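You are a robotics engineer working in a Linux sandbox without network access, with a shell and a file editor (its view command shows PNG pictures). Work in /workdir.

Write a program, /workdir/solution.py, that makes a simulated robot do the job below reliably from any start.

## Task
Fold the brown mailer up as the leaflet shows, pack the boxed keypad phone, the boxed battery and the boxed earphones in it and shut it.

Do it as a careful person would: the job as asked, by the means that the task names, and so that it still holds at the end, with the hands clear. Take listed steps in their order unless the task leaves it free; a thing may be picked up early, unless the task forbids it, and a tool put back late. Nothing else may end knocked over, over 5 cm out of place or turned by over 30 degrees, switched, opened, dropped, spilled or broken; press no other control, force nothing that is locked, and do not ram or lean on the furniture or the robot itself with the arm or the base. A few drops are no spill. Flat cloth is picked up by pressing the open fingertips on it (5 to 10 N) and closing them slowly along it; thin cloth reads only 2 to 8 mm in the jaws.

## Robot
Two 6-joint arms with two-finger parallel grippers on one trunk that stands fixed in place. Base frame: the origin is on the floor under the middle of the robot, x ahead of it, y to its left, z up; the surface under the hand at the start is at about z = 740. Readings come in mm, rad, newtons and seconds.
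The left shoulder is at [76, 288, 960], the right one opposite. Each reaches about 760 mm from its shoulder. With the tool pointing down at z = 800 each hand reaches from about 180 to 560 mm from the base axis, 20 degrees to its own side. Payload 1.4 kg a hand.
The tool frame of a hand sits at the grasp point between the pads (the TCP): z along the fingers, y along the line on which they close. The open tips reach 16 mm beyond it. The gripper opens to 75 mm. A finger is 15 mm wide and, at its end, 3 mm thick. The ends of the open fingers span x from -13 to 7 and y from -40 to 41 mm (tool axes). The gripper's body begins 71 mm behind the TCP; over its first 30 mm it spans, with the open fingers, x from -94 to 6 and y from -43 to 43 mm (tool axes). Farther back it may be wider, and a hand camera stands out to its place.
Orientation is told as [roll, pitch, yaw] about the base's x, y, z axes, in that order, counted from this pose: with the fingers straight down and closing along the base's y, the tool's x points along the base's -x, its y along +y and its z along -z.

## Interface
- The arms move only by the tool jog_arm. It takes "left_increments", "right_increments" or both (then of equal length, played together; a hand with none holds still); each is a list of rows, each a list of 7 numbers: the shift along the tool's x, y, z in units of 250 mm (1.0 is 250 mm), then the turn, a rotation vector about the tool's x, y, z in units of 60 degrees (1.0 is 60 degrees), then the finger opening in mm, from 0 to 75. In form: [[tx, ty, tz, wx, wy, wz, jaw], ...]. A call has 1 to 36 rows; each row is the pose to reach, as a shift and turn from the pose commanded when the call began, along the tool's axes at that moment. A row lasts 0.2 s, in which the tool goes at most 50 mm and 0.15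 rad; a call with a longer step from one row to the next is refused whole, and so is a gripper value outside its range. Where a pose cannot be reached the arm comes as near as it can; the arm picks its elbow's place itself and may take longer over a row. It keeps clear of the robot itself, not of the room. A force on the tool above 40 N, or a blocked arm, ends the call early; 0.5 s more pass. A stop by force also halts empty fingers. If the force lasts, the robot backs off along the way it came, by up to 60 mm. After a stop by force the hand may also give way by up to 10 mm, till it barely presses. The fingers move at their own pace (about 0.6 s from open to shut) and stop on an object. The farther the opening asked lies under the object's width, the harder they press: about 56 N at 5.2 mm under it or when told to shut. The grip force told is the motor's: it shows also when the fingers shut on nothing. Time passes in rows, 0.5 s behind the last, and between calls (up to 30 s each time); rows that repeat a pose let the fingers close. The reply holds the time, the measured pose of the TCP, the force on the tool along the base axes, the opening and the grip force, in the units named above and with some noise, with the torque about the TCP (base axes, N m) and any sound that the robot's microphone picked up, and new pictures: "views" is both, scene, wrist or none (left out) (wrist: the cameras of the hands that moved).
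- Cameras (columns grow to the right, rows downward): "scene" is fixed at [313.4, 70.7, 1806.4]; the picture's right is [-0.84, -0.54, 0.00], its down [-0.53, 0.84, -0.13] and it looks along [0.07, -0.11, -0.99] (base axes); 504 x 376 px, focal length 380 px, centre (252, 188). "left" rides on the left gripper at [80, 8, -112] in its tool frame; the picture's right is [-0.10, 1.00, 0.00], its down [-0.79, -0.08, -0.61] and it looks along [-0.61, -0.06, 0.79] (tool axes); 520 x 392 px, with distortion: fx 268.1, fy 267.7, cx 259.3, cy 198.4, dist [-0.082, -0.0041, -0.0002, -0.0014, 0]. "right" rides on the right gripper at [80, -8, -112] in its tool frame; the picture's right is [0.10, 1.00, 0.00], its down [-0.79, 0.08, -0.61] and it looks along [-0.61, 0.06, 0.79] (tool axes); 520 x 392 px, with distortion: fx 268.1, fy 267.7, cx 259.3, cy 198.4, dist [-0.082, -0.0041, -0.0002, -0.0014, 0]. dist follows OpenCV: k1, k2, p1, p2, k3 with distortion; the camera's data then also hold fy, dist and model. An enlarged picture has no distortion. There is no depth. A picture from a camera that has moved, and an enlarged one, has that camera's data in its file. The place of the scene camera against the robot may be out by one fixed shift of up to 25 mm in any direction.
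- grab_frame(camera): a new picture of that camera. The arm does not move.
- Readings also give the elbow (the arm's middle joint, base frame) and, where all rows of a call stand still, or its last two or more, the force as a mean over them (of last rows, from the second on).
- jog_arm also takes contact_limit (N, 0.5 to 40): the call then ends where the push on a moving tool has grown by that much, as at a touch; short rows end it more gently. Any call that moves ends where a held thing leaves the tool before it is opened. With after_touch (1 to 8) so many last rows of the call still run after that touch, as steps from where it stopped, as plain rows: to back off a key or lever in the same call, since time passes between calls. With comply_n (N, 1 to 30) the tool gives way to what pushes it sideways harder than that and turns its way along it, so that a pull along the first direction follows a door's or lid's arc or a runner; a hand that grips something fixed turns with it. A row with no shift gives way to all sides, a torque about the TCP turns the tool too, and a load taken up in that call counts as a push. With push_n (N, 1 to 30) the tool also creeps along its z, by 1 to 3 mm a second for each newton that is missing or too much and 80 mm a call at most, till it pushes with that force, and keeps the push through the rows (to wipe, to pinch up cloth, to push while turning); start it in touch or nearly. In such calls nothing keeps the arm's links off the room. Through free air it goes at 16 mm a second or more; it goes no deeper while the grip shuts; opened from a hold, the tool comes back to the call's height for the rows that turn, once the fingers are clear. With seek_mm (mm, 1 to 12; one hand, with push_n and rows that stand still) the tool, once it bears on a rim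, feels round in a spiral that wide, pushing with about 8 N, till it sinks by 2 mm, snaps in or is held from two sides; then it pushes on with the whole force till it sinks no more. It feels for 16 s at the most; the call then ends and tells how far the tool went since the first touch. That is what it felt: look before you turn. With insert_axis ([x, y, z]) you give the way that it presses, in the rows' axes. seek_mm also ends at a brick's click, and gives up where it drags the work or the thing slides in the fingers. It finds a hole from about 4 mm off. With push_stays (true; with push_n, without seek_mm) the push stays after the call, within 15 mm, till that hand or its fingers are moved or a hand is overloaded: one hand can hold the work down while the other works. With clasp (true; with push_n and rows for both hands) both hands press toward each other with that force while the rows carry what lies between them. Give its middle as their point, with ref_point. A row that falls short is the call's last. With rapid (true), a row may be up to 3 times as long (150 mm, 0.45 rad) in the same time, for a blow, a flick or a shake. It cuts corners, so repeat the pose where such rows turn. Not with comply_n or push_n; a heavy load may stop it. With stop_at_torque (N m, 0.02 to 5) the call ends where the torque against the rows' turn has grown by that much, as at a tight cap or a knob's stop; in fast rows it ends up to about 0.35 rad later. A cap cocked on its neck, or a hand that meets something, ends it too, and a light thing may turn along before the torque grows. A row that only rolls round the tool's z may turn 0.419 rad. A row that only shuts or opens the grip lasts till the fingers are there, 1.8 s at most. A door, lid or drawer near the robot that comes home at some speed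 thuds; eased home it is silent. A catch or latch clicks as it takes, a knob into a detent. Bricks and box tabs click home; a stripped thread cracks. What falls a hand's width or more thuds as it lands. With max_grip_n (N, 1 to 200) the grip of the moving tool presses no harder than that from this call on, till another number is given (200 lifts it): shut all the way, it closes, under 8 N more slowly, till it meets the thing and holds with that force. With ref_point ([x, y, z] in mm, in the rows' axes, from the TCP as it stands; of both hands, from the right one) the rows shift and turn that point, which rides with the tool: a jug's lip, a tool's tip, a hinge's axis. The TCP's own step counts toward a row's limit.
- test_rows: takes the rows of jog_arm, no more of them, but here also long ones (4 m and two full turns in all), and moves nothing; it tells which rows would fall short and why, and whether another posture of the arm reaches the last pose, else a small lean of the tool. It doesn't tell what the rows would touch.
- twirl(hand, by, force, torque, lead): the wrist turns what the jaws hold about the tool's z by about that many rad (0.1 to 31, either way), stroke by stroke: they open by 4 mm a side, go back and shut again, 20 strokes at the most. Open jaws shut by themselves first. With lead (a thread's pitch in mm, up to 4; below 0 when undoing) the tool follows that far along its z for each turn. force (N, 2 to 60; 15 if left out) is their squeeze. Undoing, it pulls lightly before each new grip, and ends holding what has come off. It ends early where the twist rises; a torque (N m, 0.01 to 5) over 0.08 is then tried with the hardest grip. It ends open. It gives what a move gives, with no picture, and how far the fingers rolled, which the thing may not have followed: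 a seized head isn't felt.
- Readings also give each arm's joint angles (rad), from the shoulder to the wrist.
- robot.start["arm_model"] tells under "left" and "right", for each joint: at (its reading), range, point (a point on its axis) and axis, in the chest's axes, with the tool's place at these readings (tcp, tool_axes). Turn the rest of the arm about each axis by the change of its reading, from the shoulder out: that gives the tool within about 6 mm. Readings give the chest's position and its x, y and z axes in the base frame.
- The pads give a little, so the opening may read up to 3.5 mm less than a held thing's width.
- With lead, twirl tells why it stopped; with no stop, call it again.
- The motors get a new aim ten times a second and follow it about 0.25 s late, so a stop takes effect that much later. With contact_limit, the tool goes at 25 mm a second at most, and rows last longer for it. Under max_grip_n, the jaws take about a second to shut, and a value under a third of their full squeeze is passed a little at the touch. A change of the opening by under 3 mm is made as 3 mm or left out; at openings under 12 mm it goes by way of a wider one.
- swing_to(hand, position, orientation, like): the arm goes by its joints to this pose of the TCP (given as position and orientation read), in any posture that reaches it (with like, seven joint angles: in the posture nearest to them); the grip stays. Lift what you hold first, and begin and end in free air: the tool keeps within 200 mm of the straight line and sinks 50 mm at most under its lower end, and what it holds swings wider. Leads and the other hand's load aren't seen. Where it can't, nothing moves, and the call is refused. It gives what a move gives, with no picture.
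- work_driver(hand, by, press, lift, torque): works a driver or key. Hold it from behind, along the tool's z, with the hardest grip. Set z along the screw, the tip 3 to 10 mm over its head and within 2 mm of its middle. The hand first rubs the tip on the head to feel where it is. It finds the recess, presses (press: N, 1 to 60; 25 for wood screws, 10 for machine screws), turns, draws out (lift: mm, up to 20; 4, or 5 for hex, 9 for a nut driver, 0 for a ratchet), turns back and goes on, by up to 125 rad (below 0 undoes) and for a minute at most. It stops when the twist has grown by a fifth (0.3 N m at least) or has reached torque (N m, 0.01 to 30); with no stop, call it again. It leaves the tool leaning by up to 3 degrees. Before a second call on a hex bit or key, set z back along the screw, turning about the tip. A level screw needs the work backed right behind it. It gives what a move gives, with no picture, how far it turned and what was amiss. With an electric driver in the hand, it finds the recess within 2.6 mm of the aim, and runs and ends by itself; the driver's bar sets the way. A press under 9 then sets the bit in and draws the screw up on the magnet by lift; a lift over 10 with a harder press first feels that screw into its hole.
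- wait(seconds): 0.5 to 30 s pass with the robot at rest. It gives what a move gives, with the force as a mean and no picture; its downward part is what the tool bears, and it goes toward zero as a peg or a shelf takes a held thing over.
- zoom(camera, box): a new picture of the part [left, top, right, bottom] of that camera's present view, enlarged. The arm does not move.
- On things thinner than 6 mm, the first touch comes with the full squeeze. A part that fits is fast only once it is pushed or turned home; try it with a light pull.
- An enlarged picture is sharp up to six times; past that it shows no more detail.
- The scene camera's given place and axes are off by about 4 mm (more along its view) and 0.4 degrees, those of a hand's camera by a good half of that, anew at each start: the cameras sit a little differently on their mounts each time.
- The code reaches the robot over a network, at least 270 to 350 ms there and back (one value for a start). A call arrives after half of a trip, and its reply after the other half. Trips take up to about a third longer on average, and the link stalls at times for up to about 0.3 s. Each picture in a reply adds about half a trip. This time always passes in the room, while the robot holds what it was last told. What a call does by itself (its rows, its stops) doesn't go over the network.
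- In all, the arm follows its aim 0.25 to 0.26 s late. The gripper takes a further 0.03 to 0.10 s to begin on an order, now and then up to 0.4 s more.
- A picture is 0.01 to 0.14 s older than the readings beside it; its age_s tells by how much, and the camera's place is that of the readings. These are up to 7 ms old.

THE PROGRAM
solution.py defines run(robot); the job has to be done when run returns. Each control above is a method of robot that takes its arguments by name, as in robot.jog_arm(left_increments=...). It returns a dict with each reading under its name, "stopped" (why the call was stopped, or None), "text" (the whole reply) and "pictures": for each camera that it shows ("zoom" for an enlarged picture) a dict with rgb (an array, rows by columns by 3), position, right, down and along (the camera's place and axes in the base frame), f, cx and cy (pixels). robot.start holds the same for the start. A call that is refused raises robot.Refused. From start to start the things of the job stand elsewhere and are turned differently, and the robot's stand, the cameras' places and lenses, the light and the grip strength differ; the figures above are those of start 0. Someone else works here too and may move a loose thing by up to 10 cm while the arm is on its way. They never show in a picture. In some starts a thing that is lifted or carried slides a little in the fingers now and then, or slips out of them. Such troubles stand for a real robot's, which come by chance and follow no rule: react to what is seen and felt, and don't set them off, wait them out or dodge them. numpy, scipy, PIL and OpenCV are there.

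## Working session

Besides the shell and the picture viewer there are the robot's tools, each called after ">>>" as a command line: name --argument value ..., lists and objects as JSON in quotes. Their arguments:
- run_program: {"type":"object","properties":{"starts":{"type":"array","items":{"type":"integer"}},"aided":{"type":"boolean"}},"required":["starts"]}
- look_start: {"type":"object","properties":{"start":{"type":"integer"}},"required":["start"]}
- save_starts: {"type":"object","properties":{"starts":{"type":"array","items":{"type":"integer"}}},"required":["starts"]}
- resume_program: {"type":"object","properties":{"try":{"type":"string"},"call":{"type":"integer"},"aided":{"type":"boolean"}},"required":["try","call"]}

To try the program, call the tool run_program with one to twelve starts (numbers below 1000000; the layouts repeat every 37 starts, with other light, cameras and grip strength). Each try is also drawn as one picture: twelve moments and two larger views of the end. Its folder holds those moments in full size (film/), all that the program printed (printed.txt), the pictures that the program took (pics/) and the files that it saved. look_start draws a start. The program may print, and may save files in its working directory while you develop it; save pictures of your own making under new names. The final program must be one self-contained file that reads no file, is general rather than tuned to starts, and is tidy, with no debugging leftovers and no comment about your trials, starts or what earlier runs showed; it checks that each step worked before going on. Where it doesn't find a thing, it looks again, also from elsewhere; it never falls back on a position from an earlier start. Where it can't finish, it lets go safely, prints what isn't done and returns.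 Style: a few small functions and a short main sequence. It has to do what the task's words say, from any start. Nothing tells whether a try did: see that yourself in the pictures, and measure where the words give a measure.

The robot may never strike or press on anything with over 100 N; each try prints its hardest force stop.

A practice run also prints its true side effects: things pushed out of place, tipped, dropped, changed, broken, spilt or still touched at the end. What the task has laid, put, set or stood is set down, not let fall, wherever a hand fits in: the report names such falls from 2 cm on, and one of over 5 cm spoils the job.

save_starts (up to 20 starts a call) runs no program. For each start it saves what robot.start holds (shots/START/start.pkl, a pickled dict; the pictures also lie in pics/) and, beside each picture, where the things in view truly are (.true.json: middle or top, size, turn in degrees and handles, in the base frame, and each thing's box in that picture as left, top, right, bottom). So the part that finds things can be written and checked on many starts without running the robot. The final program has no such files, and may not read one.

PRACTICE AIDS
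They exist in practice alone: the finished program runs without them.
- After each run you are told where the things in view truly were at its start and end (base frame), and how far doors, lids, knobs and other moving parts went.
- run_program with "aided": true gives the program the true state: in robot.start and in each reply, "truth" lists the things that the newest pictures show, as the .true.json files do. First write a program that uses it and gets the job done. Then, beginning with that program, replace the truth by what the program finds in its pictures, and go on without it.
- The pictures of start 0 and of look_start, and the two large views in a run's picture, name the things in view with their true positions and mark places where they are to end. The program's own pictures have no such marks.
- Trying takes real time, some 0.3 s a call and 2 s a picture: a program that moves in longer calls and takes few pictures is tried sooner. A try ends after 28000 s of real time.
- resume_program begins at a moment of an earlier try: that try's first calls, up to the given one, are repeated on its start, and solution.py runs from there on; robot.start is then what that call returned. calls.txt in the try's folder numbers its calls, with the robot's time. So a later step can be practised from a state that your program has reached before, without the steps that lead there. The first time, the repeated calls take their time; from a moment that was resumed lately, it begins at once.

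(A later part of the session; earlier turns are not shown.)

```bash
cd /workdir && cat src/a_kin.py src/b_arm.py src/c_box.py
```

```text
"""Fold a flat mailer into a box, pack three boxed goods in it and shut it."""
import re
from dataclasses import dataclass, replace

import cv2
import numpy as np
from scipy.ndimage import map_coordinates
from scipy.spatial.transform import Rotation

TABLE = 740.0
LEFT, RIGHT = 1, -1
NAME = {LEFT: "left", RIGHT: "right"}
UP = np.array([0.0, 0.0, 1.0])


class Failed(Exception):
    """A step did not work and cannot be put right."""


def unit(v):
    return np.asarray(v, float) / np.linalg.norm(v)


def rot(vector):
    return Rotation.from_rotvec(vector).as_matrix()


def rotvec(matrix):
    return Rotation.from_matrix(matrix).as_rotvec()


def yaw(degrees):
    return rot(UP * np.radians(degrees))


def sincos(degrees):
    return np.sin(np.radians(degrees)), np.cos(np.radians(degrees))


def axes(aim, lens):
    """Tool axes: fingers along `aim`, the hand's camera on the side of `lens`."""
    z = unit(aim)
    y = unit(np.cross(z, lens))
    return np.c_[np.cross(y, z), y, z]


# ---------------------------------------------------------------- arm kinematics

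LOW = np.array([-2.583, -1.536, 0.035, -1.536, 0.035, -2.059])
HIGH = np.array([3.019, 2.059, 3.054, 1.536, 3.107, 2.059])
STIFFNESS = np.array([80, 80, 80, 10, 10, 10]) * 1e3        # N mm per rad


def forward(side, q):
    """Tool place, tool axes, and a point on and the direction of each joint's axis."""
    points = np.array([[60, 300, 919], [80, 300, 960], [80, 300, 1224], [20, 300, 1469],
                       [20, 300, 1543], [20, 300, 1543], [64, 133.7, 1543]]) * [1, side, 1]
    hinges = np.array([[0, 0, -side], [0, 1, 0], [0, 1, 0], [0, 1, 0], [-side, 0, 0], [0, 1, 0.0]])
    R, p = np.eye(3), np.zeros(3)
    for i, turn in enumerate(rot(hinges * q[:, None])):
        place = R @ points[i] + p
        hinges[i] = R @ hinges[i]
        R = R @ turn
        p, points[i] = place - R @ points[i], place
    return R @ points[6] + p, R @ [[1, 0, 0], [0, 0, -side], [0, side, 0]], points[:6], hinges


def inverse(side, p, R):
    """Joint angles for a tool pose, and how far (rad) they stay from the arm's limits."""
    wrist = p - R @ [44, 0, 166.3] - [60, 300 * side, 960]
    bearing = np.arctan2(wrist[1], wrist[0])
    x, _, z = (rot(-bearing * UP) @ R).T
    pitch = (np.arctan2(z[0], z[2]) + 0.5) % (2 * np.pi) - 0.5
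    q5 = np.arccos(np.clip(-side * z[1], -1, 1))
    x = rot([side * q5, 0, 0]) @ rot([0, -pitch, 0]) @ x
    out = np.hypot(*wrist[:2]) - 20 - 74 * np.sin(pitch)
    rise = wrist[2] - 74 * np.cos(pitch)
    stretch = (out ** 2 + rise ** 2 - 264 ** 2 - 252.24 ** 2) / (2 * 264 * 252.24)
    bend = np.arccos(np.clip(stretch, -1, 1))
    q2 = np.arctan2(out, rise) - np.arctan2(252.24 * np.sin(bend), 264 + 252.24 * np.cos(bend))
    q3 = bend + np.arctan2(60, 245)
    q = np.array([-side * bearing, q2, q3, pitch - q2 - q3, q5, np.arctan2(-x[2], x[0])])
    return q, min(*(q - LOW), *(HIGH - q), 2 * (0.97 - stretch))


# ---------------------------------------------------------------- moving the arms

TIP = (1.0, 0.0, 16.0)                                       # between the fingertips, tool axes


@dataclass
class Aim:
    """The tool's point `tip` is at `point` and presses there with `force`."""
    point: np.ndarray
    R: np.ndarray
    jaw: float
    tip: tuple = TIP
    force: np.ndarray = (0.0, 0.0, 0.0)

    def place(self, tip):
        return self.point + self.R @ np.subtract(tip, self.tip)

    def toward(self, other, share):
        start = self.place(other.tip)
        return replace(other, point=start + share * (other.point - start),
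                       R=rot(share * rotvec(other.R @ self.R.T)) @ self.R,
                       force=self.force + share * np.subtract(other.force, self.force))


def within_reach(side, aim):
    """The aim, its fingers tipped away from the shoulder as far as the arm needs to reach it."""
    axis = unit(np.cross(aim.R[:, 2], aim.point - [60, 300 * side, 960]))
    for tilt in np.radians(range(0, 25, 2)):
        tipped = replace(aim, R=rot(tilt * axis) @ aim.R)
        if inverse(side, tipped.place((0, 0, 0)), tipped.R)[1] > 0.07:
            return tipped
    return aim


class Arm:
    """One arm. `error` holds its joints' offsets (6), a shift (3) and its camera's seat (6)."""

    def __init__(self, side, reply):
        self.side, self.name, self.error = side, NAME[side], np.zeros(15)
        self.aim, self.extra = None, np.zeros(3)
        self.read(reply, True)

    def read(self, reply, halted=False):
        R = Rotation.from_euler("xyz", reply[self.name + "_orientation"]).as_matrix() * [-1, 1, -1]
        pose = np.array(reply[self.name + "_position"], float), R
        self.q = inverse(self.side, *pose)[0]
        self.width = reply[self.name + "_grip_width"]
        if halted:
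            self.command, self.aim = pose, self.here()

    def pose(self):
        p, R, _, _ = forward(self.side, self.q + self.error[:6])
        return p + self.error[6:9], R

    def here(self):
        p, R = self.pose()
        return Aim(p + R @ TIP, R, self.aim.jaw if self.aim else 75)

    def tip(self):
        p, R = self.pose()
        return p + R @ self.aim.tip

    def force(self):
        """What the tip presses with, from how far the soft joints lag their command."""
        p, R, points, hinges = forward(self.side, self.q + self.error[:6])
        weight = 1 / np.array([350, 600, 600, 80, 60, 60])
        levers = np.cross(hinges, p + R @ self.aim.tip - points)
        torque = STIFFNESS * (inverse(self.side, *self.command)[0] - self.q)
        return np.linalg.lstsq(levers * weight[:, None], torque * weight, rcond=None)[0]

    def force_for(self, shift):
        """The force that would shift the tip by this much."""
        p, R, points, hinges = forward(self.side, self.q + self.error[:6])
        levers = np.cross(hinges, p + R @ self.aim.tip - points)
        return np.linalg.solve(levers.T / STIFFNESS @ levers, shift)

    def joints_for(self, aim):
        """The joint command under which the soft arm settles at the aim."""
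        aim = within_reach(self.side, replace(aim, point=aim.point - self.error[6:9]))
        q, _ = inverse(self.side, aim.place((0, 0, 0)), aim.R)
        p, R, points, hinges = forward(self.side, q)
        q = q - self.error[:6] + np.cross(hinges, p + R @ aim.tip - points) @ aim.force / STIFFNESS
        return np.clip(q, LOW + 0.01, HIGH - 0.01)


def gap(a, b, shift, turn):
    """How many steps of the given sizes lie between two poses."""
    return int(np.ceil(max(np.linalg.norm(a[0] - b[0]) / shift, np.linalg.norm(rotvec(a[1] @ b[1].T)) / turn, 1)))


class Arms:
    def __init__(self, robot):
        self.robot, self.reply, self.clicks = robot, robot.start, 0
        self.arm = {side: Arm(side, robot.start) for side in NAME}

    def __getitem__(self, side):
        return self.arm[side]

    def rows(self, ways, step):
        """Tool pose, jaw width and number of the aim ahead, row by row; the hands reach their n-th aims together."""
        rows = {side: [(*self[side].command, 0, 0)] for side in ways}
        for n in range(max(map(len, ways.values()))):
            legs = {side: (self[side].aim, way[min(n, len(way) - 1)]) for side, way in ways.items()}
            parts = max(max(gap((a.place(b.tip), a.R), (b.point, b.R), step, 0.125),
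                            int(np.ceil(np.linalg.norm(np.subtract(a.force, b.force)) / 2.5))) for a, b in legs.values())
            for share in np.arange(1, parts + 1) / parts:
                ends = {side: forward(side, self[side].joints_for(a.toward(b, share)))[:2] for side, (a, b) in legs.items()}
                count = max(gap(rows[side][-1], ends[side], 48, 0.145) for side in ways)
                for side, (p, R) in ends.items():
                    p0, R0, _, _ = rows[side][-1]
                    rows[side] += [(p0 + (p - p0) * k, rot(rotvec(R @ R0.T) * k) @ R0, legs[side][1].jaw, n)
                                   for k in np.arange(1, count + 1) / count]
            for side in ways:
                self[side].aim = legs[side][1]
        return {side: path[1:] for side, path in rows.items()}

    def move(self, ways, step=40, views="none", carrying=False, **options):
        """Move the hands through lists of aims, `step` mm a row. False if the move was stopped.
        Card that yields between the fingers is no reason to stop, unless something is being carried."""
        rows = self.rows(ways, step)
        lead = next(iter(rows.values()))
        for first in range(0, len(lead), 36):
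            increments = {}
            for side, path in rows.items():
                p0, R0 = self[side].command
                increments[NAME[side] + "_increments"] = [np.r_[R0.T @ (p - p0) / 250, rotvec(R0.T @ R) / np.radians(60), jaw].tolist()
                                                          for p, R, jaw, _ in path[first:first + 36]]
            self.reply = self.robot.jog_arm(views=views if first + 36 >= len(lead) else "none", **increments, **options)
            for side, path in rows.items():
                self[side].command = path[:first + 36][-1][:2]
            stopped, short = self.reply["stopped"], "out of reach" in self.reply["text"]
            self.clicks += str(self.reply.get("heard")).count("click")
            aims = {side: [self[side].aim] for side in NAME}
            for side in NAME:
                self[side].read(self.reply, stopped or short and side in ways)
            yielded = re.search(r"row (\d+).*left the tool", stopped or "")
            if yielded and not carrying:
                n = lead[min(first + int(yielded[1]), len(lead)) - 1][3]
                holding = {side: way for side, way in aims.items() if side not in ways}
                return ((not holding or self.move(holding, step)) and
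                        self.move({side: way[min(n, len(way) - 1):] for side, way in ways.items()}, step, views, **options))
            if stopped or short:
                return False
        return True


# ---------------------------------------------------------------- the mailer
# Its frame: origin under the middle of the floor, x toward the lid, y to the left.
# A panel is (name, side); its points are given as they lie in the flat blank, for the left side.

CARD = 3.0
CREASES = {                                 # name: (parent, a point of the crease, way to the free edge)
    "front": ("floor", (-59, 0), (-1, 0)), "back": ("floor", (59, 0), (1, 0)),
    "lid": ("back", (122.1, 0), (1, 0)), "tuck": ("lid", (236.6, 0), (1, 0)),
    "front ear": ("front", (0, 95), (0, 1)), "back ear": ("back", (0, 95), (0, 1)),
    "outer": ("floor", (0, 98.2), (0, 1)), "rim": ("outer", (0, 161.3), (0, 1)),
    "inner": ("rim", (0, 168.1), (0, 1)), "wing": ("lid", (0, 87), (0, 1))}
MIDDLE = {                                  # left halves of the outlines
    "floor": [(-59, 98.2), (59, 98.2)],
    "front": [(-111, 0.1), (-114, 8), (-122, 11), (-122, 95), (-59, 95)],
    "back": [(59, 95), (122.1, 95)],
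    "lid": [(122.1, 87.8), (236.6, 87.8)],
    "tuck": [(236.6, 82.3), (272, 82.3), (283, 79), (290, 73), (293, 64)]}
SIDED = {
    "front ear": [(-62, 95), (-119.5, 95), (-119, 122.7), (-104, 149.5), (-62, 149.5)],
    "back ear": [(62, 95), (62, 149.5), (104, 149.5), (119, 122.7), (119.5, 95)],
    "outer": [(-60.5, 98.2), (-60.5, 161.3), (60.5, 161.3), (60.5, 98.2)],
    "rim": [(-56.4, 161.3), (-56.4, 168.1), (56.4, 168.1), (56.4, 161.3)],
    "inner": [(-56.2, 168.1), (-53.5, 229), (-43, 229), (-41, 231), (-21, 231), (-19, 229),
              (19, 229), (21, 231), (41, 231), (43, 229), (53.5, 229), (56.2, 168.1)],
    "wing": [(123, 87), (125, 95), (131, 106), (145, 122.3), (158.5, 132.3), (172.6, 140.7), (211, 140.7), (229.7, 87)]}
OUTLINES = {(name, 0): np.array(half + [(x, -y) for x, y in half[::-1]]) for name, half in MIDDLE.items()}
OUTLINES.update({(name, side): np.array(points)[::side] * [1, side] for name, points in SIDED.items() for side in NAME})


class Mailer:
    """Where the mailer stands and how far (degrees) each crease is folded."""

    def __init__(self, x, y, heading):
        self.place, self.heading = np.array([x, y, TABLE]), heading
        self.angle = {panel: 0.0 for panel in OUTLINES if panel[0] != "floor"}

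    def folded(self, angles):
        """The mailer as it would be with some creases at other angles."""
        other = Mailer(*self.place[:2], self.heading)
        other.angle = {**self.angle, **angles}
        return other

    def frame(self, name, side=0):
        """Turn and shift that take a panel from the flat blank to its place in the mailer's frame."""
        if name == "floor":
            return np.eye(3), np.zeros(3)
        parent, (x, y), (dx, dy) = CREASES[name]
        side *= name in SIDED
        R, p = self.frame(parent, side)
        pivot = np.array([x, y * side, CARD / 2])
        turn = rot(np.radians(self.angle[name, side]) * np.array([dy * side, -dx, 0.0]))
        return R @ turn, p + R @ (pivot - turn @ pivot)

    def aim(self, side, point, lean=(0, 0), twist=0, jaw=0, force=(0, 0, 0), tip=TIP, on="floor", roll=0):
        """An aim for a hand, told as for the left one. Point and force ride on the panel `on`;
        the hand is twisted about the upright, its fingers lean toward x and y, and it rolls about y (degrees)."""
        mirror, world = np.array([1, side, 1]), yaw(self.heading)
        R, p = self.frame(on, side)
        tool = rot(np.radians([0, roll, 0])) @ rot(np.radians([lean[1] * side, -lean[0], 0])) @ yaw(twist * side) * [-1, 1, -1]
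        return Aim(self.place + world @ (R @ (point * mirror) + p), world @ tool, jaw,
                   tuple(tip * mirror), world @ R @ (force * mirror))

    def local(self, side, point, on="floor"):
        """A point of the room in the terms of `aim`."""
        R, p = self.frame(on, side)
        return R.T @ (yaw(-self.heading) @ (point - self.place) - p) * [1, side, 1]
```

```bash
cd /workdir && cat src/d_see.py
```

```text
# ---------------------------------------------------------------- seeing

PANELS = list(OUTLINES)
FOLDS = PANELS[1:]
PATTERN = np.full((600, 600), -1, np.int8)                   # the flat blank, 1 px a mm: which panel is where
for number, outline in enumerate(OUTLINES.values()):
    cv2.fillPoly(PATTERN, [np.int32((outline + 300) * 16)], number, shift=4)


def border(outline, step=4):
    """Points along the sides of an outline, and the way out of it at each."""
    area = cv2.contourArea(np.float32(outline), True)
    points, ways = [], []
    for a, b in zip(outline, np.roll(outline, -1, 0)):
        along = unit(b - a)
        for s in np.arange(2.5, np.linalg.norm(b - a) - 2, step):
            points.append([*(a + s * along), CARD / 2])
            ways.append(np.sign(area) * np.array([along[1], -along[0], 0]))
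    return np.array(points), np.array(ways)


BORDERS = [border(outline) for outline in OUTLINES.values()]


class View:
    """A picture. R and p are its camera's axes and place as now believed."""

    def __init__(self, picture, arm=None):
        self.lens, self.arm = picture, arm
        self.R, self.p = np.c_[picture["right"], picture["down"], picture["along"]], np.array(picture["position"])
        self.told = self.R, self.p
        if arm:
            self.q = arm.q
            p, R, _, _ = forward(arm.side, arm.q)
            self.told = R.T @ self.R, R.T @ (self.p - p)
        self.rgb = cv2.GaussianBlur(np.float32(picture["rgb"]), (0, 0), 0.8) + 4
        red, blue = self.rgb[..., 0], self.rgb[..., 2]
        self.warmth, self.brown = np.log(red / blue), red - 0.85 * blue

    def pose(self, error):
        """The camera's axes and place, given the errors of its mount."""
        R, p = self.told
        R, p = rot(error[-3:]) @ R, p + error[-6:-3]
        if self.arm:
            place, tool, _, _ = forward(self.arm.side, self.q + error[:6])
            R, p = tool @ R, tool @ p + place + error[6:9]
        return R, p

    def project(self, points):
        """Rows and columns at which points of the room show."""
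        lens = self.lens
        x, y, z = np.moveaxis((points - self.p) @ self.R, -1, 0)
        x, y = x / np.maximum(z, 1e-3), y / np.maximum(z, 1e-3)
        k1, k2, p1, p2, _ = lens.get("dist", np.zeros(5))
        r = np.minimum(x * x + y * y, 2.5)
        gain = 1 + k1 * r + k2 * r * r
        column = (x * gain + 2 * p1 * x * y + p2 * (r + 2 * x * x)) * lens["f"] + lens["cx"] - 0.5
        row = (y * gain + 2 * p2 * x * y + p1 * (r + 2 * y * y)) * lens.get("fy", lens["f"]) + lens["cy"] - 0.5
        return row, column

    def ground(self, pixels, height):
        """Where the lines of sight through these pixels (column, row) come down to a height over the table."""
        lens = self.lens
        inner = np.array([[lens["f"], 0, lens["cx"] - 0.5], [0, lens.get("fy", lens["f"]), lens["cy"] - 0.5], [0, 0, 1]])
        flat = cv2.undistortPoints(np.float32(pixels), inner, np.float32(lens.get("dist", np.zeros(5))))[:, 0]
        rays = np.c_[flat, np.ones(len(flat))] @ self.R.T
        return np.float32(self.p[:2] + rays[:, :2] * (TABLE + height - self.p[2]) / np.minimum(rays[:, 2:], -0.05))

    def tints(self):
        """How much warmer, greener and lighter than the table top each pixel is."""
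        red, green, blue = np.moveaxis(np.log(self.rgb), -1, 0)
        tints = [red - blue, green - (red + blue) / 2, (red + green + blue) / 3]
        seen = np.array([self.sample(tint, GRID[70:230:2, 100:350:2]).ravel() for tint in tints]).T
        seen = seen[seen[:, 2] > np.nanpercentile(seen[:, 2], 90) - 0.9]
        table = np.median(seen[seen[:, 0] < np.percentile(seen[:, 0], 5) + 0.13], 0)
        return [tint - value for tint, value in zip(tints, table)]

    def sample(self, image, points):
        return map_coordinates(image, self.project(points), order=1, cval=np.nan)

    def edges(self, points, ways, reach):
        """How many `ways` (a pixel each) from each point the card ends and the table begins, else nan."""
        steps = np.arange(-reach - 4, reach + 4.1, 0.5)
        line = points[:, None] + steps[:, None] * ways[:, None]
        brown, warmth = self.sample(self.brown, line), self.sample(self.warmth, line)
        drop = brown[:, 4:-12] - brown[:, 12:-4]
        inside, beyond = warmth[:, 2:-14], np.minimum(warmth[:, 16:], warmth[:, 12:-4])
        drop[~((inside > 0.25) & (inside - beyond > 0.42) & (drop > 0.4 * brown[:, 2:-14]))] = 0
        best = np.argmax(drop * (1 - 0.3 * abs(steps[8:-8]) / reach), 1)
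        near = best[:, None] + np.arange(3, 14)
        slope = np.maximum(np.take_along_axis(brown, near - 1, 1) - np.take_along_axis(brown, near + 1, 1), 0) ** 2
        found = (slope * steps[near]).sum(1) / (slope.sum(1) + 1e-9)
        return np.where(drop.max(1) > 8, found, np.nan)


def silhouette(box, view):
    """Points of the room where the mailer should end in a view, a pixel's way outward there, and their panels."""
    world = yaw(box.heading)
    frames = [(world @ R, world @ p + box.place) for R, p in (box.frame(*panel) for panel in PANELS)]
    parts = []
    for number, ((R, p), (flat, out)) in enumerate(zip(frames, BORDERS)):
        points, out = flat @ R.T + p, out @ R.T
        facing = (view.p - points[0]) @ R[:, 2]
        points = points + np.sign(facing) * R[:, 2] * CARD / 2
        rays = points - view.p
        far = np.linalg.norm(rays, axis=1, keepdims=True)
        ways = np.cross(np.cross(out, R[:, 2]), rays)
        ways *= np.sign((ways * out).sum(1, keepdims=True)) * far / np.linalg.norm(ways, axis=1, keepdims=True) / view.lens["f"]
        keep = abs(facing) > 0.12 * far[:, 0]
        parts.append((points[keep], ways[keep], np.full(keep.sum(), number)))
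    points, ways, owners = map(np.concatenate, zip(*parts))
    size = np.linalg.norm(ways, axis=1, keepdims=True)
    free = np.ones(len(points), bool)
    for number, (R, p) in enumerate(frames):
        eye = R.T @ (view.p - p)
        for margin in (3.5, 7):
            rays = (points + ways * np.maximum(margin / size, margin) - view.p) @ R
            depth = (CARD / 2 - eye[2]) / (rays[:, 2] + 1e-9)
            x, y = np.clip(eye[:2] + depth[:, None] * rays[:, :2] + 300.5, 0, 599).astype(int).T
            free &= (PATTERN[y, x] != number) | (depth < 0) | (owners == number)
    return points[free], ways[free], owners[free]


def agreement(box, view):
    """How much card, less table, a view shows where the mailer would be."""
    mask = np.zeros(view.brown.shape, np.uint8)
    for panel, (flat, _) in zip(PANELS, BORDERS):
        R, p = box.frame(*panel)
        rows, columns = view.project((flat[::2] @ R.T + p) @ yaw(box.heading).T + box.place)
        cv2.fillPoly(mask, [np.int32(np.clip(np.c_[columns, rows], -2000, 2000))], 1)
    return np.clip((view.warmth[mask > 0] - 0.15) / 0.3, -1, 1).sum()


GRID = np.stack(np.meshgrid(np.arange(-100, 1100, 4.0), np.arange(-900, 900, 4.0), [TABLE], indexing="ij"), -1)[:, :, 0]


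def find_blank(view):
    """Place and heading at which a flat blank stands out best from the table in a view."""
    warmth = np.float32(np.clip(np.nan_to_num(view.sample(view.warmth, GRID)), -0.3, 0.7))
    around = np.stack(np.meshgrid(*[np.arange(-80, 81) * 4.0] * 2, [0], indexing="ij"), -1)[:, :, 0]
    best = (-np.inf,)
    for heading in range(-180, 180, 3):
        x, y, _ = np.moveaxis(np.clip(around @ yaw(heading) + 300.5, 0, 599).astype(int), -1, 0)
        card = np.uint8(PATTERN[y, x] >= 0)
        inner, outer = card - cv2.erode(card, np.ones((15, 15))), cv2.dilate(card, np.ones((11, 11))) - card
        kernel = card / card.sum() + inner / inner.sum() - 2.0 * outer / outer.sum()
        score = cv2.filter2D(warmth, -1, np.float32(kernel))[60:220, 100:350]
        i, j = np.unravel_index(score.argmax(), score.shape)
        best = max(best, (score[i, j], *GRID[i + 60, j + 100, :2], heading))
    return best[1:]


class Table:
    """The table top: a rectangle of known size, laid over what views show in its colour."""
    HALF = np.array([375, 500])

    def __init__(self, views):
        signs = []
        for view in views:
            warm = view.sample(view.tints()[0], GRID[::2, ::2])
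            signs.append(np.where(np.isnan(warm), 0, np.where(warm < 0.15, 1, -0.1)))
        signs, best = np.float32(np.max(signs, 0)), (-np.inf,)
        around = np.stack(np.meshgrid(*[np.arange(-78, 79) * 8.0] * 2, [0], indexing="ij"), -1)[:, :, 0]
        for heading in range(-90, 90):
            kernel = (abs(around @ yaw(heading))[..., :2] < self.HALF).all(2)
            score = cv2.filter2D(signs, -1, np.float32(kernel), borderType=cv2.BORDER_CONSTANT)
            i, j = np.unravel_index(score.argmax(), score.shape)
            best = max(best, (score[i, j], heading, 2 * i, 2 * j))
        self.heading, self.middle = best[1], GRID[best[2:]]

    def inside(self, points):
        """How far points lie from the nearest edge; below zero beyond it."""
        return self.margins(points).min(-1)

    def margins(self, points):
        """How far points lie from the long edges and from the ends."""
        return self.HALF - abs((points - self.middle) @ yaw(self.heading))[..., :2]


@dataclass
class Good:
    """A boxed good, the test of its colour, and where it was last seen."""
    name: str
    size: tuple
    coloured: callable
    place: np.ndarray = None
    heading: float = 0.0

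    def spot(self, view, table, height=0, slack=14):
        """Look for the good in a view, lying at a height over the table. True if a patch has its colour and size."""
        mask = cv2.morphologyEx(np.uint8(self.coloured(*view.tints())), cv2.MORPH_CLOSE, np.ones((5, 5)))
        found = []
        for contour in cv2.findContours(mask, cv2.RETR_EXTERNAL, cv2.CHAIN_APPROX_SIMPLE)[0]:
            hull = cv2.convexHull(contour)
            if cv2.contourArea(hull) < 100:
                continue
            foot, top = (cv2.convexHull(view.ground(hull, height + up)) for up in (0, self.size[2]))
            area, shared = cv2.intersectConvexConvex(foot, top)
            if area > 500:
                (x, y), sides, heading = cv2.minAreaRect(shared)
                misfit = abs(np.sort(sides)[::-1] - self.size[:2]).max() + 40 * (1 - area / np.prod(sides))
                if table.inside(np.array([x, y, 0])) > -10:
                    found.append((misfit, x, y, heading + 90 * (sides[0] < sides[1])))
        misfit, x, y, heading = min(found, default=(np.inf, 0, 0, 0))
        if misfit < slack:
            self.place, self.heading = np.array([x, y, TABLE + height]), heading
        return misfit < slack


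def goods():
    return [Good("phone", (124, 54, 19), lambda warm, green, light: (warm > 0.12) & (warm < 0.55) & (light + 2 * warm > 0.45) & (light > -0.1)),
            Good("battery", (68, 44, 16), lambda warm, green, light: warm + 0.35 * np.minimum(light + 0.3, 0) > 0.92),
            Good("earphones", (72, 46, 17), lambda warm, green, light: (green < -0.17) & (warm < 0.4))]


def carries(fold, panel):
    """Whether a panel moves when a crease is folded."""
    while panel[0] != "floor" and panel != fold:
        parent = CREASES[panel[0]][0]
        panel = parent, panel[1] * (parent in SIDED)
    return panel == fold


CARRIES = np.array([[carries(fold, panel) for fold in FOLDS] for panel in PANELS])
POSE, ANGLES, JITTER = np.arange(3), 3 + np.arange(len(FOLDS)), np.arange(-6, 0)
MOUNT = {"left": ANGLES[-1] + 1 + np.arange(15), "right": ANGLES[-1] + 16 + np.arange(15), "scene": np.arange(-12, -6)}
ARM_SPREAD = [0.03, 0.02, 0.02, 0.07, 0.04, 0.04, 8, 8, 4, 2, 2, 2, 0.006, 0.006, 0.006]


class Sight:
    """One filter for all that pictures tell: the mailer's place and creases, and the errors of arms and cameras."""

    def __init__(self, arms, box):
        self.arms, self.box = arms, box
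        spread = np.r_[25, 25, 3, np.zeros(len(FOLDS)), ARM_SPREAD, ARM_SPREAD, 15, 15, 15, 0.008, 0.008, 0.008, np.zeros(6)]
        self.state, self.doubt = np.zeros(len(spread)), np.diag(spread ** 2)

    def unsettle(self, index, spread):
        """Forget what was known of these parts of the state."""
        self.doubt[index, :] = self.doubt[:, index] = 0
        self.doubt[index, index] = np.square(spread)

    def gather(self):
        box = self.box
        return np.r_[box.place[:2], box.heading, [box.angle[fold] for fold in FOLDS], self.state[ANGLES[-1] + 1:-6], np.zeros(6)]

    def adopt(self, state, view=None):
        self.state = state
        self.box.place[:2], self.box.heading = state[:2], state[2]
        self.box.angle.update(zip(FOLDS, state[ANGLES]))
        for arm in self.arms.arm.values():
            arm.error = state[MOUNT[arm.name]]
        if view:
            R, p = view.pose(state[self.mount(view)])
            view.R, view.p = rot(state[-3:]) @ R, p + state[-6:-3]

    def mount(self, view):
        return MOUNT[view.arm.name if view.arm else "scene"]

    def slopes(self, view, points, ways, owners):
        """How many pixels each edge point moves outward as each part of the state grows."""
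        box, normal = self.box, ways / (ways ** 2).sum(1, keepdims=True)
        J = np.zeros((len(points), len(self.state)))
        J[:, :2], J[:, 2] = normal[:, :2], np.cross(points - box.place, normal)[:, 2] * np.pi / 180
        for n, (name, side) in enumerate(FOLDS):
            (R, p), (_, (x, y), (dx, dy)) = box.frame(name, side), CREASES[name]
            pivot = box.place + yaw(box.heading) @ (R @ [x, y * side, CARD / 2] + p)
            axis = yaw(box.heading) @ R @ [dy * side, -dx, 0]
            J[:, ANGLES[n]] = CARRIES[owners, n] * (np.cross(points - pivot, normal) @ axis) * np.pi / 180
        J[:, JITTER] = -np.c_[normal, np.cross(points - view.p, normal)]
        error = self.state[self.mount(view)]
        R0, p0 = view.pose(error)
        for index, nudge in zip(self.mount(view), np.eye(len(error)) * 1e-4):
            R, p = view.pose(error + nudge)
            J[:, index] = J[:, JITTER] @ np.r_[p - p0, rotvec(R @ R0.T)] / 1e-4
        return J

    def search(self, views, folds, strides=(12, 12, 6, 6, 3)):
        """Learn from views after the mailer may have shifted and these creases may stand anywhere in their ranges."""
        self.unsettle(POSE, [15, 15, 6])
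        angles = ANGLES[[FOLDS.index(fold) for fold in folds]]
        self.unsettle(angles, 8)
        state, expected, doubt = self.gather(), self.gather()[angles], self.doubt.copy()
        for view in views:
            self.adopt(state, view)

        def score(state):
            self.adopt(state)
            return sum(agreement(self.box, view) for view in views) - 3 * np.minimum(abs(state[angles] - expected), 20).sum()
        moves = np.eye(len(state))
        for size in strides:
            for index, (low, high) in zip(angles, folds.values()):
                state = max((state + (angle - state[index]) * moves[index] for angle in np.arange(low, high + 1, 3.0)), key=score)
            for move in moves[POSE] * [[size], [size], [min(size / 2, 8)]]:
                state = max((state + steps * move for steps in (0, -1, 1, -2, 2)), key=score)
        self.adopt(state)
        for reach in (14, 6):
            self.doubt = doubt.copy()
            self.state[ANGLES[-1] + 1:] = state[ANGLES[-1] + 1:]
            seen = sum(self.fit(view, reach) for view in views)
        return seen

    def fit(self, view, widest=45):
        """Learn from a view. Gives how many edge points agree with the mailer as it is then believed."""
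        self.unsettle(JITTER, np.repeat([0.6, 0.003], 3))
        prior = self.gather()
        self.adopt(prior, view)
        reach, doubt = None, self.doubt
        for _ in range(12):
            points, ways, owners = silhouette(self.box, view)
            J = self.slopes(view, points, ways, owners)
            if reach is None:
                reach = min(2.5 * np.sqrt(np.percentile(((J @ doubt) * J).sum(1), 80)), widest)
            reach = max(int(reach), 3)
            miss = view.edges(points, ways, reach)
            J, miss = J[np.isfinite(miss)], miss[np.isfinite(miss)]
            target, left = miss + J @ (self.state - prior), miss
            for _ in range(4):
                scale = max(reach / 5, 0.8)
                weight = 1 / (1 + (left / scale) ** 2) ** 2 / scale ** 2
                doubt = np.linalg.solve(np.eye(len(prior)) + self.doubt @ (J.T * weight) @ J, self.doubt)
                change = doubt @ J.T @ (weight * target)
                left = target - J @ change
            self.adopt(prior + change, view)
            if reach == 3 and np.sqrt(np.mean((left - miss) ** 2)) < 0.15:
                break
            reach *= 0.7
        self.doubt = (doubt + doubt.T) / 2
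        return int((abs(left) < 1).sum())
```

```bash
cd /workdir && cat src/e_job.py src/f_fold.py
```

```text
# ---------------------------------------------------------------- the work place

class Job:
    """The robot's arms and sight, and the mailer."""

    def __init__(self, robot):
        self.robot, self.arms = robot, Arms(robot)
        self.scene = View(robot.start["pictures"]["scene"])
        self.box = Mailer(*find_blank(self.scene))
        self.sight = Sight(self.arms, self.box)
        self.table, self.goods = Table([self.scene]), goods()
        for view in [self.scene] + [View(robot.start["pictures"][NAME[side]], self.arms[side]) for side in NAME]:
            self.sight.fit(view)

    def move(self, ways, step=40, steady=False, **options):
        for side in ways:
            self.arms[side].extra = self.arms[side].extra * steady
        if not self.arms.move(ways, step, **options):
            raise Failed("an arm met something unforeseen")

    def follow(self, ways, firm, step=9, most=12, slack=4):
        """Move in short steps; the `firm` hands make up for their lag, with up to `most` N, and stop where they cannot."""
        arms = self.arms
        last = {side: replace(arms[side].aim, force=arms[side].aim.force - arms[side].extra) for side in ways}
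        for n in range(max(map(len, ways.values()))):
            goal = {side: way[min(n, len(way) - 1)] for side, way in ways.items()}
            parts = max(gap((last[side].place(aim.tip), last[side].R), (aim.point, aim.R), step, 0.25) for side, aim in goal.items())
            for share in np.arange(1, parts + 1) / parts:
                aims = {side: last[side].toward(aim, share) for side, aim in goal.items()}
                for _ in range(4):
                    self.move({side: [replace(aim, force=aim.force + arms[side].extra)] for side, aim in aims.items()}, step / 2, steady=True)
                    lag = {side: aims[side].point - arms[side].tip() for side in firm}
                    for side in firm:
                        force = arms[side].aim.force + 0.8 * arms[side].force_for(lag[side])
                        arms[side].extra = force * min(1, most / np.linalg.norm(force)) - aims[side].force
                    if max(map(np.linalg.norm, lag.values())) < slack:
                        break
                behind = max(map(np.linalg.norm, lag.values()))
                if behind > 32:
                    raise Failed("a finger is caught")
                if behind > 4 * slack:
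                    return
            last = goal

    def views(self, ways):
        """Move the hands and take their cameras' pictures once they are at rest."""
        self.move({side: way + way[-1:] * 2 for side, way in ways.items()}, views="wrist")
        return [View(self.arms.reply["pictures"][NAME[side]], self.arms[side]) for side in ways]

    def look(self, ways):
        return sum(map(self.sight.fit, self.views(ways)))

    def measure(self, ways, folds):
        """Find the mailer, and the angles of these creases within their ranges, from the ends of the ways."""
        if self.sight.search(self.views(ways), folds) < 40:
            raise Failed("the mailer is not where it was")

    def overview(self, middle, radius):
        """An enlarged view by the scene camera of the room around a point."""
        self.sight.adopt(self.sight.gather(), self.scene)
        rows, columns = self.scene.project(middle + radius * np.r_[np.eye(3)[:2], -np.eye(3)[:2]])
        height, width = self.scene.brown.shape
        half = np.hypot(rows[0] - rows[2], columns[0] - columns[2]) / 2 * np.array([width / height, 1])
        centre = np.array([columns.mean(), rows.mean()])
        box = np.clip([centre - half, centre + half], 0, [width, height]).ravel()
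        view = View(self.robot.zoom(camera="scene", box=[int(edge) for edge in box])["pictures"]["zoom"])
        self.sight.adopt(self.sight.gather(), view)
        return view


def parked(side, height=160):
    return Aim(np.array([270, 330.0 * side, TABLE + height]), yaw(0) * [-1, 1, -1], 0)


LOOKOUTS = [((-60, 170, 120), (0, -15), 0), ((70, 140, 80), (10, -55), 10), ((30, 110, 80), (0, -68), 0),
            ((-50, 130, 150), (20, -10), 20), ((20, 130, 90), (40, -10), -90), ((40, 120, 90), (30, 0), 0)]


def calibrate(job):
    """Learn the arms' errors by viewing the flat blank in many postures."""
    job.look({side: [parked(side, 200)] for side in NAME})
    job.sight.fit(job.overview(job.box.place, 300))
    around = Mailer(400, 0, 0)
    seen = [job.look({side: [around.aim(side, *lookout)] for side in NAME}) for lookout in LOOKOUTS]; note('seen %s' % seen)
    if np.median(seen) < 150:
        job.sight = Sight(job.arms, job.box)
        raise Failed("the mailer is not where it was")
    return True


PIVOT = np.array([50.0, 0, 0])                               # middle of the least circle around the blank
SPOTS = np.array([(x, y, 0) for x in range(-105, 290, 20) for y in range(-210, 211, 20)
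                  if (PATTERN[y + 286:y + 315, x + 286:x + 315] >= 0).mean() > 0.93])


def between(start, goal, share):
    """The blank on its way from one place to another."""
    heading = start.heading + share * ((goal.heading - start.heading + 180) % 360 - 180)
    a, b = (box.place + yaw(box.heading) @ PIVOT for box in (start, goal))
    return Mailer(*(a + share * (b - a) - yaw(heading) @ PIVOT)[:2], heading)


def pins(job, stages):
    """Two spots far apart on the blank that the left and the right hand can follow through the stages."""
    paths = np.array([box.place + SPOTS @ yaw(box.heading).T for box in stages])
    ease = {}
    for side in NAME:
        reach = np.linalg.norm(paths[..., :2] - [60, 300 * side], axis=2)
        ease[side] = np.min([reach - 240, 500 - reach, paths[..., 0] - 255, job.table.inside(paths) - 15], axis=(0, 1))
    apart = np.linalg.norm(SPOTS[:, None] - SPOTS, axis=2)
    aside = (paths[:, :, None, 1] - paths[:, None, :, 1]).min(0) - 180
    ease = np.minimum(np.minimum(ease[LEFT][:, None], ease[RIGHT]), aside)
    score = np.where(ease > 0, np.minimum(apart, 330) + np.minimum(ease, 30), 0)
    left, right = np.unravel_index(score.argmax(), score.shape)
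    return {LEFT: SPOTS[left], RIGHT: SPOTS[right]} if score.max() > 190 else None


def drag(job, stages, spots, press=7.0):
    """Two fingertips press on spots of the flat card and take it through the stages."""
    box, ways = job.box, {}
    for side, spot in spots.items():
        path = np.array([stage.place + yaw(stage.heading) @ spot for stage in stages]) + 4 * UP
        pulls = [(press * 0.42 + 0.2) * unit(step) for step in np.gradient(path, axis=0) + 1e-6]
        tool = Mailer(0, 0, 0).aim(side, (0, 0, 0), (10, -15), -60).R
        down = [(path[0] + 50 * UP, 0 * UP), (path[0] + 10 * UP, 0 * UP), (path[0], -UP), (path[0], -press * UP)]
        along = [(point, pull - press * UP) for point, pull in zip(path, pulls)]
        up = [(path[-1], -press * UP), (path[-1], -press * UP), (path[-1] + 5 * UP, 0 * UP), (path[-1] + 50 * UP, 0 * UP)]
        ways[side] = [Aim(point, tool, 0, TIP, force) for point, force in down + along + up]
    job.move({side: way[:2] for side, way in ways.items()})
    job.move({side: way[2:] for side, way in ways.items()}, 14)
    box.place, box.heading = stages[-1].place, stages[-1].heading


def stroke(job, goal):
    """Drag the blank as far toward the goal as the hands can follow it in one go."""
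    for share in (1, 0.7, 0.5, 0.35, 0.25, 0.15):
        stages = [between(job.box, goal, part) for part in np.linspace(0, share, 9)]
        spots = pins(job, stages) if abs(stages[-1].heading - job.box.heading) < 70 else None
        if spots:
            return drag(job, stages, spots)
    raise Failed("the mailer lies out of reach")


def find_again(job):
    """Find the mailer anew, with the hands out of the way."""
    box = job.box
    job.move({side: [parked(side)] for side in NAME})
    view = job.overview(box.place, 380)
    if max(box.angle.values()) < 8:
        box.place[0], box.place[1], box.heading = find_blank(view)
        job.sight.unsettle(POSE, [5, 5, 2])
        seen = job.sight.fit(view)
    else:
        seen = job.sight.search([view], {}, (40, 40, 20, 12, 6, 3))
    note('found %d %s %.1f' % (seen, fmt(box.place[:2], 1), box.heading))
    if seen < 60:
        raise Failed("the mailer is not to be found")


def astray(box, goal):
    return np.linalg.norm(goal.place - box.place) > 15 or abs((goal.heading - box.heading + 180) % 360 - 180) > 5


def place_blank(job, goal):
    for _ in range(12):
        if not astray(job.box, goal):
            return
        stroke(job, goal)
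        find_again(job)
    raise Failed("the mailer does not slide to the work place")


# ---------------------------------------------------------------- folding the end walls and their ears

BACK, FRONT, LID, TUCK = ("back", 0), ("front", 0), ("lid", 0), ("tuck", 0)
END = {BACK: 1, FRONT: -1}
EDGE, HEEL = (4, 0, 16), (-4.5, 0, 16)                       # the shut tips at their straight and their slanted edge
FLAT, WORK, NEAR = Mailer(400, -10, 2), Mailer(450, -10, 0), Mailer(422, -10, 0)


def ear(wall, side):
    return wall[0] + " ear", side


def read(table, angle):
    """The values that a table, with angles in its first column, gives for an angle."""
    angles, *columns = np.transpose(table)
    return [np.interp(angle, angles, column) for column in columns]


def slant(lean, twist):
    """Lean and twist of a hand that comes in from its side, leaning along the line on which it closes."""
    s, c = sincos(twist)
    return (lean * s, -lean * c), twist


def hold(job, side, spot, lean, twist, force, height=30):
    """Aims that set the shut fingers down on the card and press."""
    return [job.box.aim(side, (*spot, z), lean, twist, 0, np.multiply(force, share))
            for z, share in ((height, 0), (14, 0), (5, 0.1), (5, 1))]


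def shifted(job, side, aim, *shifts):
    """The aim, without its force, moved by each of these shifts in the mailer's frame."""
    return [replace(aim, point=aim.point + yaw(job.box.heading) @ [x, y * side, z], force=np.zeros(3)) for x, y, z in shifts]


def rise(job, side, height=30):
    """Aims that ease a hand's pressure and lift it straight up."""
    return shifted(job, side, job.arms[side].aim, (0, 0, 3), (0, 0, height))


def aside(job, side):
    """Where a hand waits, clear of the box and with a view of it."""
    return job.box.aim(side, (-20, 200, 140), (10, -45))


def above(job, side):
    """Where a hand sees the raised lid against the table."""
    return job.box.aim(side, (-50, 150, 260), (20, -15))


def gate(job, side, twist=-90):
    """Where a hand turns on its way in over the floor, or out."""
    return job.box.aim(side, (-10, 170, 110), (5, -28), twist)


def hold_front(job, side, height=38):
    """Pinch the front wall, stand it upright, draw the box to the near work place and press it down."""
    def grip(angle, z, jaw, force=0):
        x = -59 - 50 * sincos(angle)[1]
        return box.aim(side, (x, 48, z), (0, -22), -90, jaw, (0, -0.15 * force, -force))
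    box = job.box
    rest, box.angle[FRONT] = box.angle[FRONT], 90
    job.move({side: [gate(job, side), grip(rest, 95, 44)]})
    job.move({side: [grip(rest, height, 44)] * 2 + [grip(90, height, 20)] + [grip(90, height, 0)] * 4}, 20)
    if job.arms[side].width < 0.8:
        raise Failed("the fingers have missed the front wall")
    if astray(box, NEAR):
        box.place, box.heading = NEAR.place.copy(), NEAR.heading
        job.move({side: [grip(90, height, 0, 0.5)] * 2}, 8)
    job.move({side: [grip(90, height, 0, 13)]})
    job.measure({-side: [aside(job, -side)]}, {BACK: (box.angle[BACK] - 12, 95)})


def let_go(job, side, jaw=36):
    """Ease a hand's pressure, open it, and lift it out."""
    eased, up = shifted(job, side, job.arms[side].aim, (0, 0, 1), (0, 10, 60))
    job.move({side: [eased] * 2 + [replace(eased, jaw=jaw)] * 4 + [replace(up, jaw=jaw), gate(job, side)]}, 25)


def survey(job, folds, lookout=aside):
    job.measure({side: [lookout(job, side)] for side in NAME}, folds)


def scrape(job, side, flap, x, edge, peak, push=8):
    """Lift a flat flap by the friction of one pad on its cut edge."""
    def pad(angle, out=0, push=0, lift=0, z=0.5):
        box = job.box.folded({(flap, side): angle})
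        return box.aim(side, (x, edge + out, z), (0, -8), 0, 56, (0, -push, lift), (1, 28, 16), flap)
    job.move({side: [pad(0, 8, z=50), pad(0, 8, z=8)]}, 25)
    job.move({side: [pad(0, 8, 0, -1), pad(0, 8, 0, -3), pad(0, 8, 0, -3), pad(0, 3, 1, -2), pad(0, 0, 2, -2)]
              + [pad(0, 0, push, lift) for lift in np.arange(-2, 1.1, 0.5)]}, 4)
    job.move({side: [pad(angle, 0, push, 1) for angle in np.linspace(5, peak, 5)]}, 3)
    job.move({side: [pad(peak, 0, 1, 1), pad(peak - 5, 12), pad(peak / 2, 25)]}, 10)


def loosen_ear(job, wall):
    """Bend a wall's left ear off the table, so that a finger fits under it."""
    end, flap = END[wall], ear(wall, LEFT)
    for _ in range(4):
        if job.box.angle[flap] > 8:
            return
        job.move({RIGHT: hold(job, RIGHT, (15 * end + 15, 48), (14, -22), -90, (0, -3, -17))}, 25)
        scrape(job, LEFT, flap[0], 83 * end, 149.5, 48)
        job.measure({LEFT: [job.box.aim(LEFT, (70 * end - 10, 190, 70), (5, -35), 10, 75)]}, {flap: (0, 45)})
        job.move({RIGHT: rise(job, RIGHT)})
    raise Failed("an ear does not come off the table")


PRIES = {                                   # wall's angle, finger's y and z on the wall, its lean, twist and roll
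    BACK: [(0, 100, 3, 66, 35, 0), (3, 98, 2, 66, 35, 0), (10, 94, 0, 66, 35, 0), (20, 91, -2, 68, 30, 8),
           (40, 90, -3, 72, 20, 20), (64, 90, -3, 74, 12, 33)],
    FRONT: [(0, 100, 3, 66, 30, 0), (3, 98, 2, 66, 30, 0), (10, 93, 0, 66, 28, 0), (20, 92, -2, 66, 28, 0),
            (40, 91, -3, 66, 28, 0), (60, 90, -3, 63, 32, 0), (85, 90, -3, 58, 38, 0)]}


def pry(job, wall):
    """Wedge the lower one of the open fingers under the ear and raise the wall on it."""
    end, table = END[wall], PRIES[wall]
    peak, rest = table[-1][0], table[-1][0] / 2
    outer, inner = (112, 84) if wall == BACK else (107, 97)

    def finger(angle, push=0, lift=0, x=outer, out=0, up=0):
        y, z, lean, twist, roll = read(table, angle)
        return job.box.folded({wall: angle}).aim(LEFT, (x * end, y + out, z + up), *slant(lean, twist), 75,
                                                 (0, -push, lift), (3, 37.5, 16), wall[0], -roll)
    holder = (hold(job, RIGHT, (10, 15), (15, -25), -90, (2, -3, -18)) if wall == BACK else
              hold(job, RIGHT, (5, 28), (14, -27), -95, (-1.5, -4, -17)))
    job.move({LEFT: [job.box.aim(LEFT, (inner * end, 175, 30), *slant(50, 20), 75, tip=(3, 37.5, 16)),
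                     finger(0, x=inner, out=70, up=17), finger(0, x=inner, out=60, up=3)], RIGHT: holder}, 25)
    job.move({LEFT: [finger(0, 0, -0.5, inner + 3, 45), finger(0, 1, 0, 104, 20, 1), finger(0, 2, -0.5, out=3), finger(0, 4)]}, 6)
    job.move({LEFT: [finger(3, 4, 5)]}, 3); note('3', LEFT)
    job.follow({LEFT: [finger(row[0], 3 if row[0] < 30 or wall == BACK else 1, 5) for row in table[2:]]}, [LEFT], most=9); note('pried', LEFT)
    job.move({LEFT: [finger(0.77 * peak, lift=1.5), finger(rest, up=-3), finger(rest, x=inner + 10, out=80)]}, 12)
    job.measure({LEFT: [job.box.aim(LEFT, (65 * end, 200, 65), (10, -48), 10, 75), job.box.aim(LEFT, (30 * end + 10, 185, 135), (15, -35), 5)]},
                {wall: (0, 70), ear(wall, LEFT): (0, 90)})
    job.move({RIGHT: rise(job, RIGHT)})


BACK_PUSH = [                               # wall's angle, finger's place on the blank, its lean and twist, its push
    (30, 184, 108, -24, 20, -74, 15, 2), (55, 184, 108, -14, 11, -75, 8, 2), (75, 184, 108, -8, 0, -72, 0, 2),
    (95, 184, 108, -4, -7, -66, -6, 2), (122, 184, 108, -3, -8, -54, -8, 2), (132, 150, 69, -3, -8, -38, -35, 3),
    (142, 114, 30, -3, -8, -24, -70, 5), (155, 114, 30, -3, -8, -24, -70, 10), (170, 114, 30, -3, -8, -24, -70, 14)]


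def push_back(job):
    """Bend the back wall forward by the lid's wing and let it spring back. Once it stands half way,
    the other hand holds a side flap instead of the floor, and the finger slides down onto the wall and irons it."""
    rest = job.box.angle[BACK]
    peak, after = (170, 85) if rest > 52 else (122, 62)

    def finger(angle, share=0, out=0, off=0):
        x, y, z, *lean, twist, push = read(BACK_PUSH, angle)
        return job.box.folded({BACK: angle}).aim(LEFT, (x, y + out, z - off), lean, twist, 0,
                                                 np.array([-0.25, 0, 1]) * push * share, EDGE, "back")

    def holder(angle):
        lean, force = read([(55, 18, 16), (75, 28, 14), (95, 38, 11), (120, 47, 9)], angle)
        return (hold(job, RIGHT, (10, 157), (5, -28), 0, (1, -3, -16)) if peak > 130 else
                hold(job, RIGHT, (-30, 22), (lean, -10), -90, (2.3, 0, -force)))
    angles = [row[0] for row in BACK_PUSH if rest + 15 < row[0] <= peak]
    job.move({LEFT: [finger(rest, out=92, off=-15), finger(rest, out=67)], RIGHT: holder(0)}, 25)
    job.move({LEFT: [finger(rest, off=2), finger(rest + 10, 0.25)]}, 12)
    for angle in angles:
        job.follow({LEFT: [finger(angle, 1)], RIGHT: holder(angle)[-1:]}, [LEFT], step=18, most=3 + read(BACK_PUSH, angle)[-1], slack=7); note('%d'%angle, LEFT, RIGHT)
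    angles = [angle for angle in angles[-2::-1] if angle > after] + [after]
    job.move({LEFT: [finger(angle, 0.4 * (angle > after)) for angle in angles] + [finger(after, off=5), finger(after, out=72, off=5)],
              RIGHT: [holder(angle)[-1] for angle in angles]}, 20)
    job.measure({LEFT: [job.box.aim(LEFT, (40, 210, 150), (10, -45), 10), job.box.aim(LEFT, (-30, 190, 170), (20, -35), 25)]},
                {BACK: (15, 110), **{ear(BACK, side): (-50, 40) for side in NAME}})
    job.move({RIGHT: rise(job, RIGHT)})


def push_front(job):
    """Ride up the front wall with the fingers' slanted edge and press it nearly flat onto the floor."""
    def finger(angle, off=0, share=1, y=65):
        lean, twist, down = read([(45, 36, 55, 0.5), (80, 32, 18, 0.5), (100, 15, 0, 6), (125, 10, 0, 6), (150, 18, 0, 1), (175, 22, 0, 1)], angle)
        s, c = sincos(max(135 - lean - angle, 0))
        return job.box.folded({FRONT: angle}).aim(LEFT, (-122 + 20 * c, y, -20 * s - off), (lean, -22), twist, 0,
                                                  np.array([down, 0, 4.5]) * share, HEEL, "front")

    def holder(angle):
        pull, force = read([(40, 1, 16), (90, 1.5, 16), (120, 1, 16), (150, 0.5, 9), (170, 0, 9)], angle)
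        return hold(job, RIGHT, (30, 25), (15, -22), -95, (-pull, -3, -force))
    rest, peak = job.box.angle[FRONT], 178
    job.move({LEFT: [finger(rest + 10, 25, 0, 170), finger(rest, 10, 0, 130)], RIGHT: holder(rest)}, 25)
    job.move({LEFT: [finger(rest, 8, 0), finger(rest + 10, 0, 0.3)]}, 10)
    angles = np.linspace(rest + 25, peak, 8)
    job.follow({LEFT: [finger(angle) for angle in angles], RIGHT: [holder(angle)[-1] for angle in angles]}, [LEFT], step=12, most=11, slack=6); note('peak', LEFT, RIGHT)
    job.move({LEFT: [finger(angle, 0, (angle - 90) / (peak - 90)) for angle in np.linspace(peak, 90, 5)[1:]]
              + [finger(90, 15, 0), finger(90, 15, 0, 170)]}, 15)
    job.move({RIGHT: rise(job, RIGHT, 12) + [job.box.aim(RIGHT, (0, 60, 70), (16, -18), -92), gate(job, RIGHT)]})
    survey(job, {FRONT: (30, 110), **{ear(FRONT, side): (-50, 40) for side in NAME}})


def raise_wall(job, wall, goal):
    """Stand an end wall up. Card springs back by half, so it has to be bent nearly flat onto the floor."""
    box = job.box
    survey(job, {wall: (0, 105)})
    if box.angle[wall] < 80 and astray(box, goal):
        return drag(job, [between(box, goal, share) for share in np.linspace(0, 1.2, 5)], {side: (-25, 190 * side, 0) for side in NAME})
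    job.move({RIGHT: [gate(job, RIGHT)]})
    for _ in range(5):
        if box.angle[wall] < 18:
            loosen_ear(job, wall)
            pry(job, wall)
        elif box.angle[wall] < 82:
            (push_back if wall == BACK else push_front)(job)
    return box.angle[wall] > 76


def bend(job, side, fold, spot, postures, force, lead=25, way=(0, 1, 0.25)):
    """Push a panel at a spot with the shut fingers, up to the last angle of their postures, and let it spring back.
    The postures are rows of angle, lean and twist; the fingers come and go along `way`."""
    def finger(angle, push=0):
        *lean, twist = read(postures, angle)
        return job.box.folded({fold: angle}).aim(side, (*spot, -4), lean, twist, 0, (0, 0, push), EDGE, fold[0])
    rest, peak = job.box.angle[fold], postures[-1][0]
    first, after = finger(rest - lead), max(0.55 * peak, rest)
    job.move({side: shifted(job, side, first, np.multiply(way, 70) + 50 * UP, np.multiply(way, 40))})
    job.move({side: [first]}, 12); note('at', side)
    job.follow({side: [finger(angle, force) for angle in np.linspace(min(rest + 15, peak), peak, 8)]}, [side], step=16, most=3 * force, slack=5); note('peak', side)
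    job.move({side: [finger(peak + share * (after - peak), force * (1 - share)) for share in (0.3, 0.65, 1)]
              + shifted(job, side, finger(after - 4), np.multiply(way, 15), np.multiply(way, 80) + 20 * UP)}, 15); note('off', side)
    job.box.angle[fold] = after


EAR_STROKES = [                             # wall, the ear's angle below which the stroke is needed, postures
    (BACK, 40, [(-62, 0, -55, -45), (-38, 8, -55, -30), (0, 15, -55, -15), (40, 15, -55, 0), (70, 15, -55, 15), (100, 22, -49, 30)]),
    (BACK, 62, [(25, 10, -48, -114), (60, 20, -48, -114), (90, 15, -48, -105), (125, 15, -47, -100), (160, 25, -45, -90)]),
    (FRONT, 62, [(0, 30, -40, -75), (70, 30, -40, -60), (110, 18, -44, -65), (160, 2, -46, -75)])]


def fold_ears(job, side):
    """Swing both ears of a side in between the walls."""
    ears = [ear(wall, side) for wall in END]
    survey(job, {**{flap: (-50, 100) for flap in ears}, **{wall: (60, 100) for wall in END}})
    if min(job.box.angle[flap] for flap in ears) >= 62:
        return True
    hold_front(job, -side)
    for wall, below, postures in EAR_STROKES:
        if job.box.angle[ear(wall, side)] < below:
            bend(job, side, ear(wall, side), (74 * END[wall], 139), postures, 1.5, 25 + 5 * END[wall])
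    let_go(job, -side)
```

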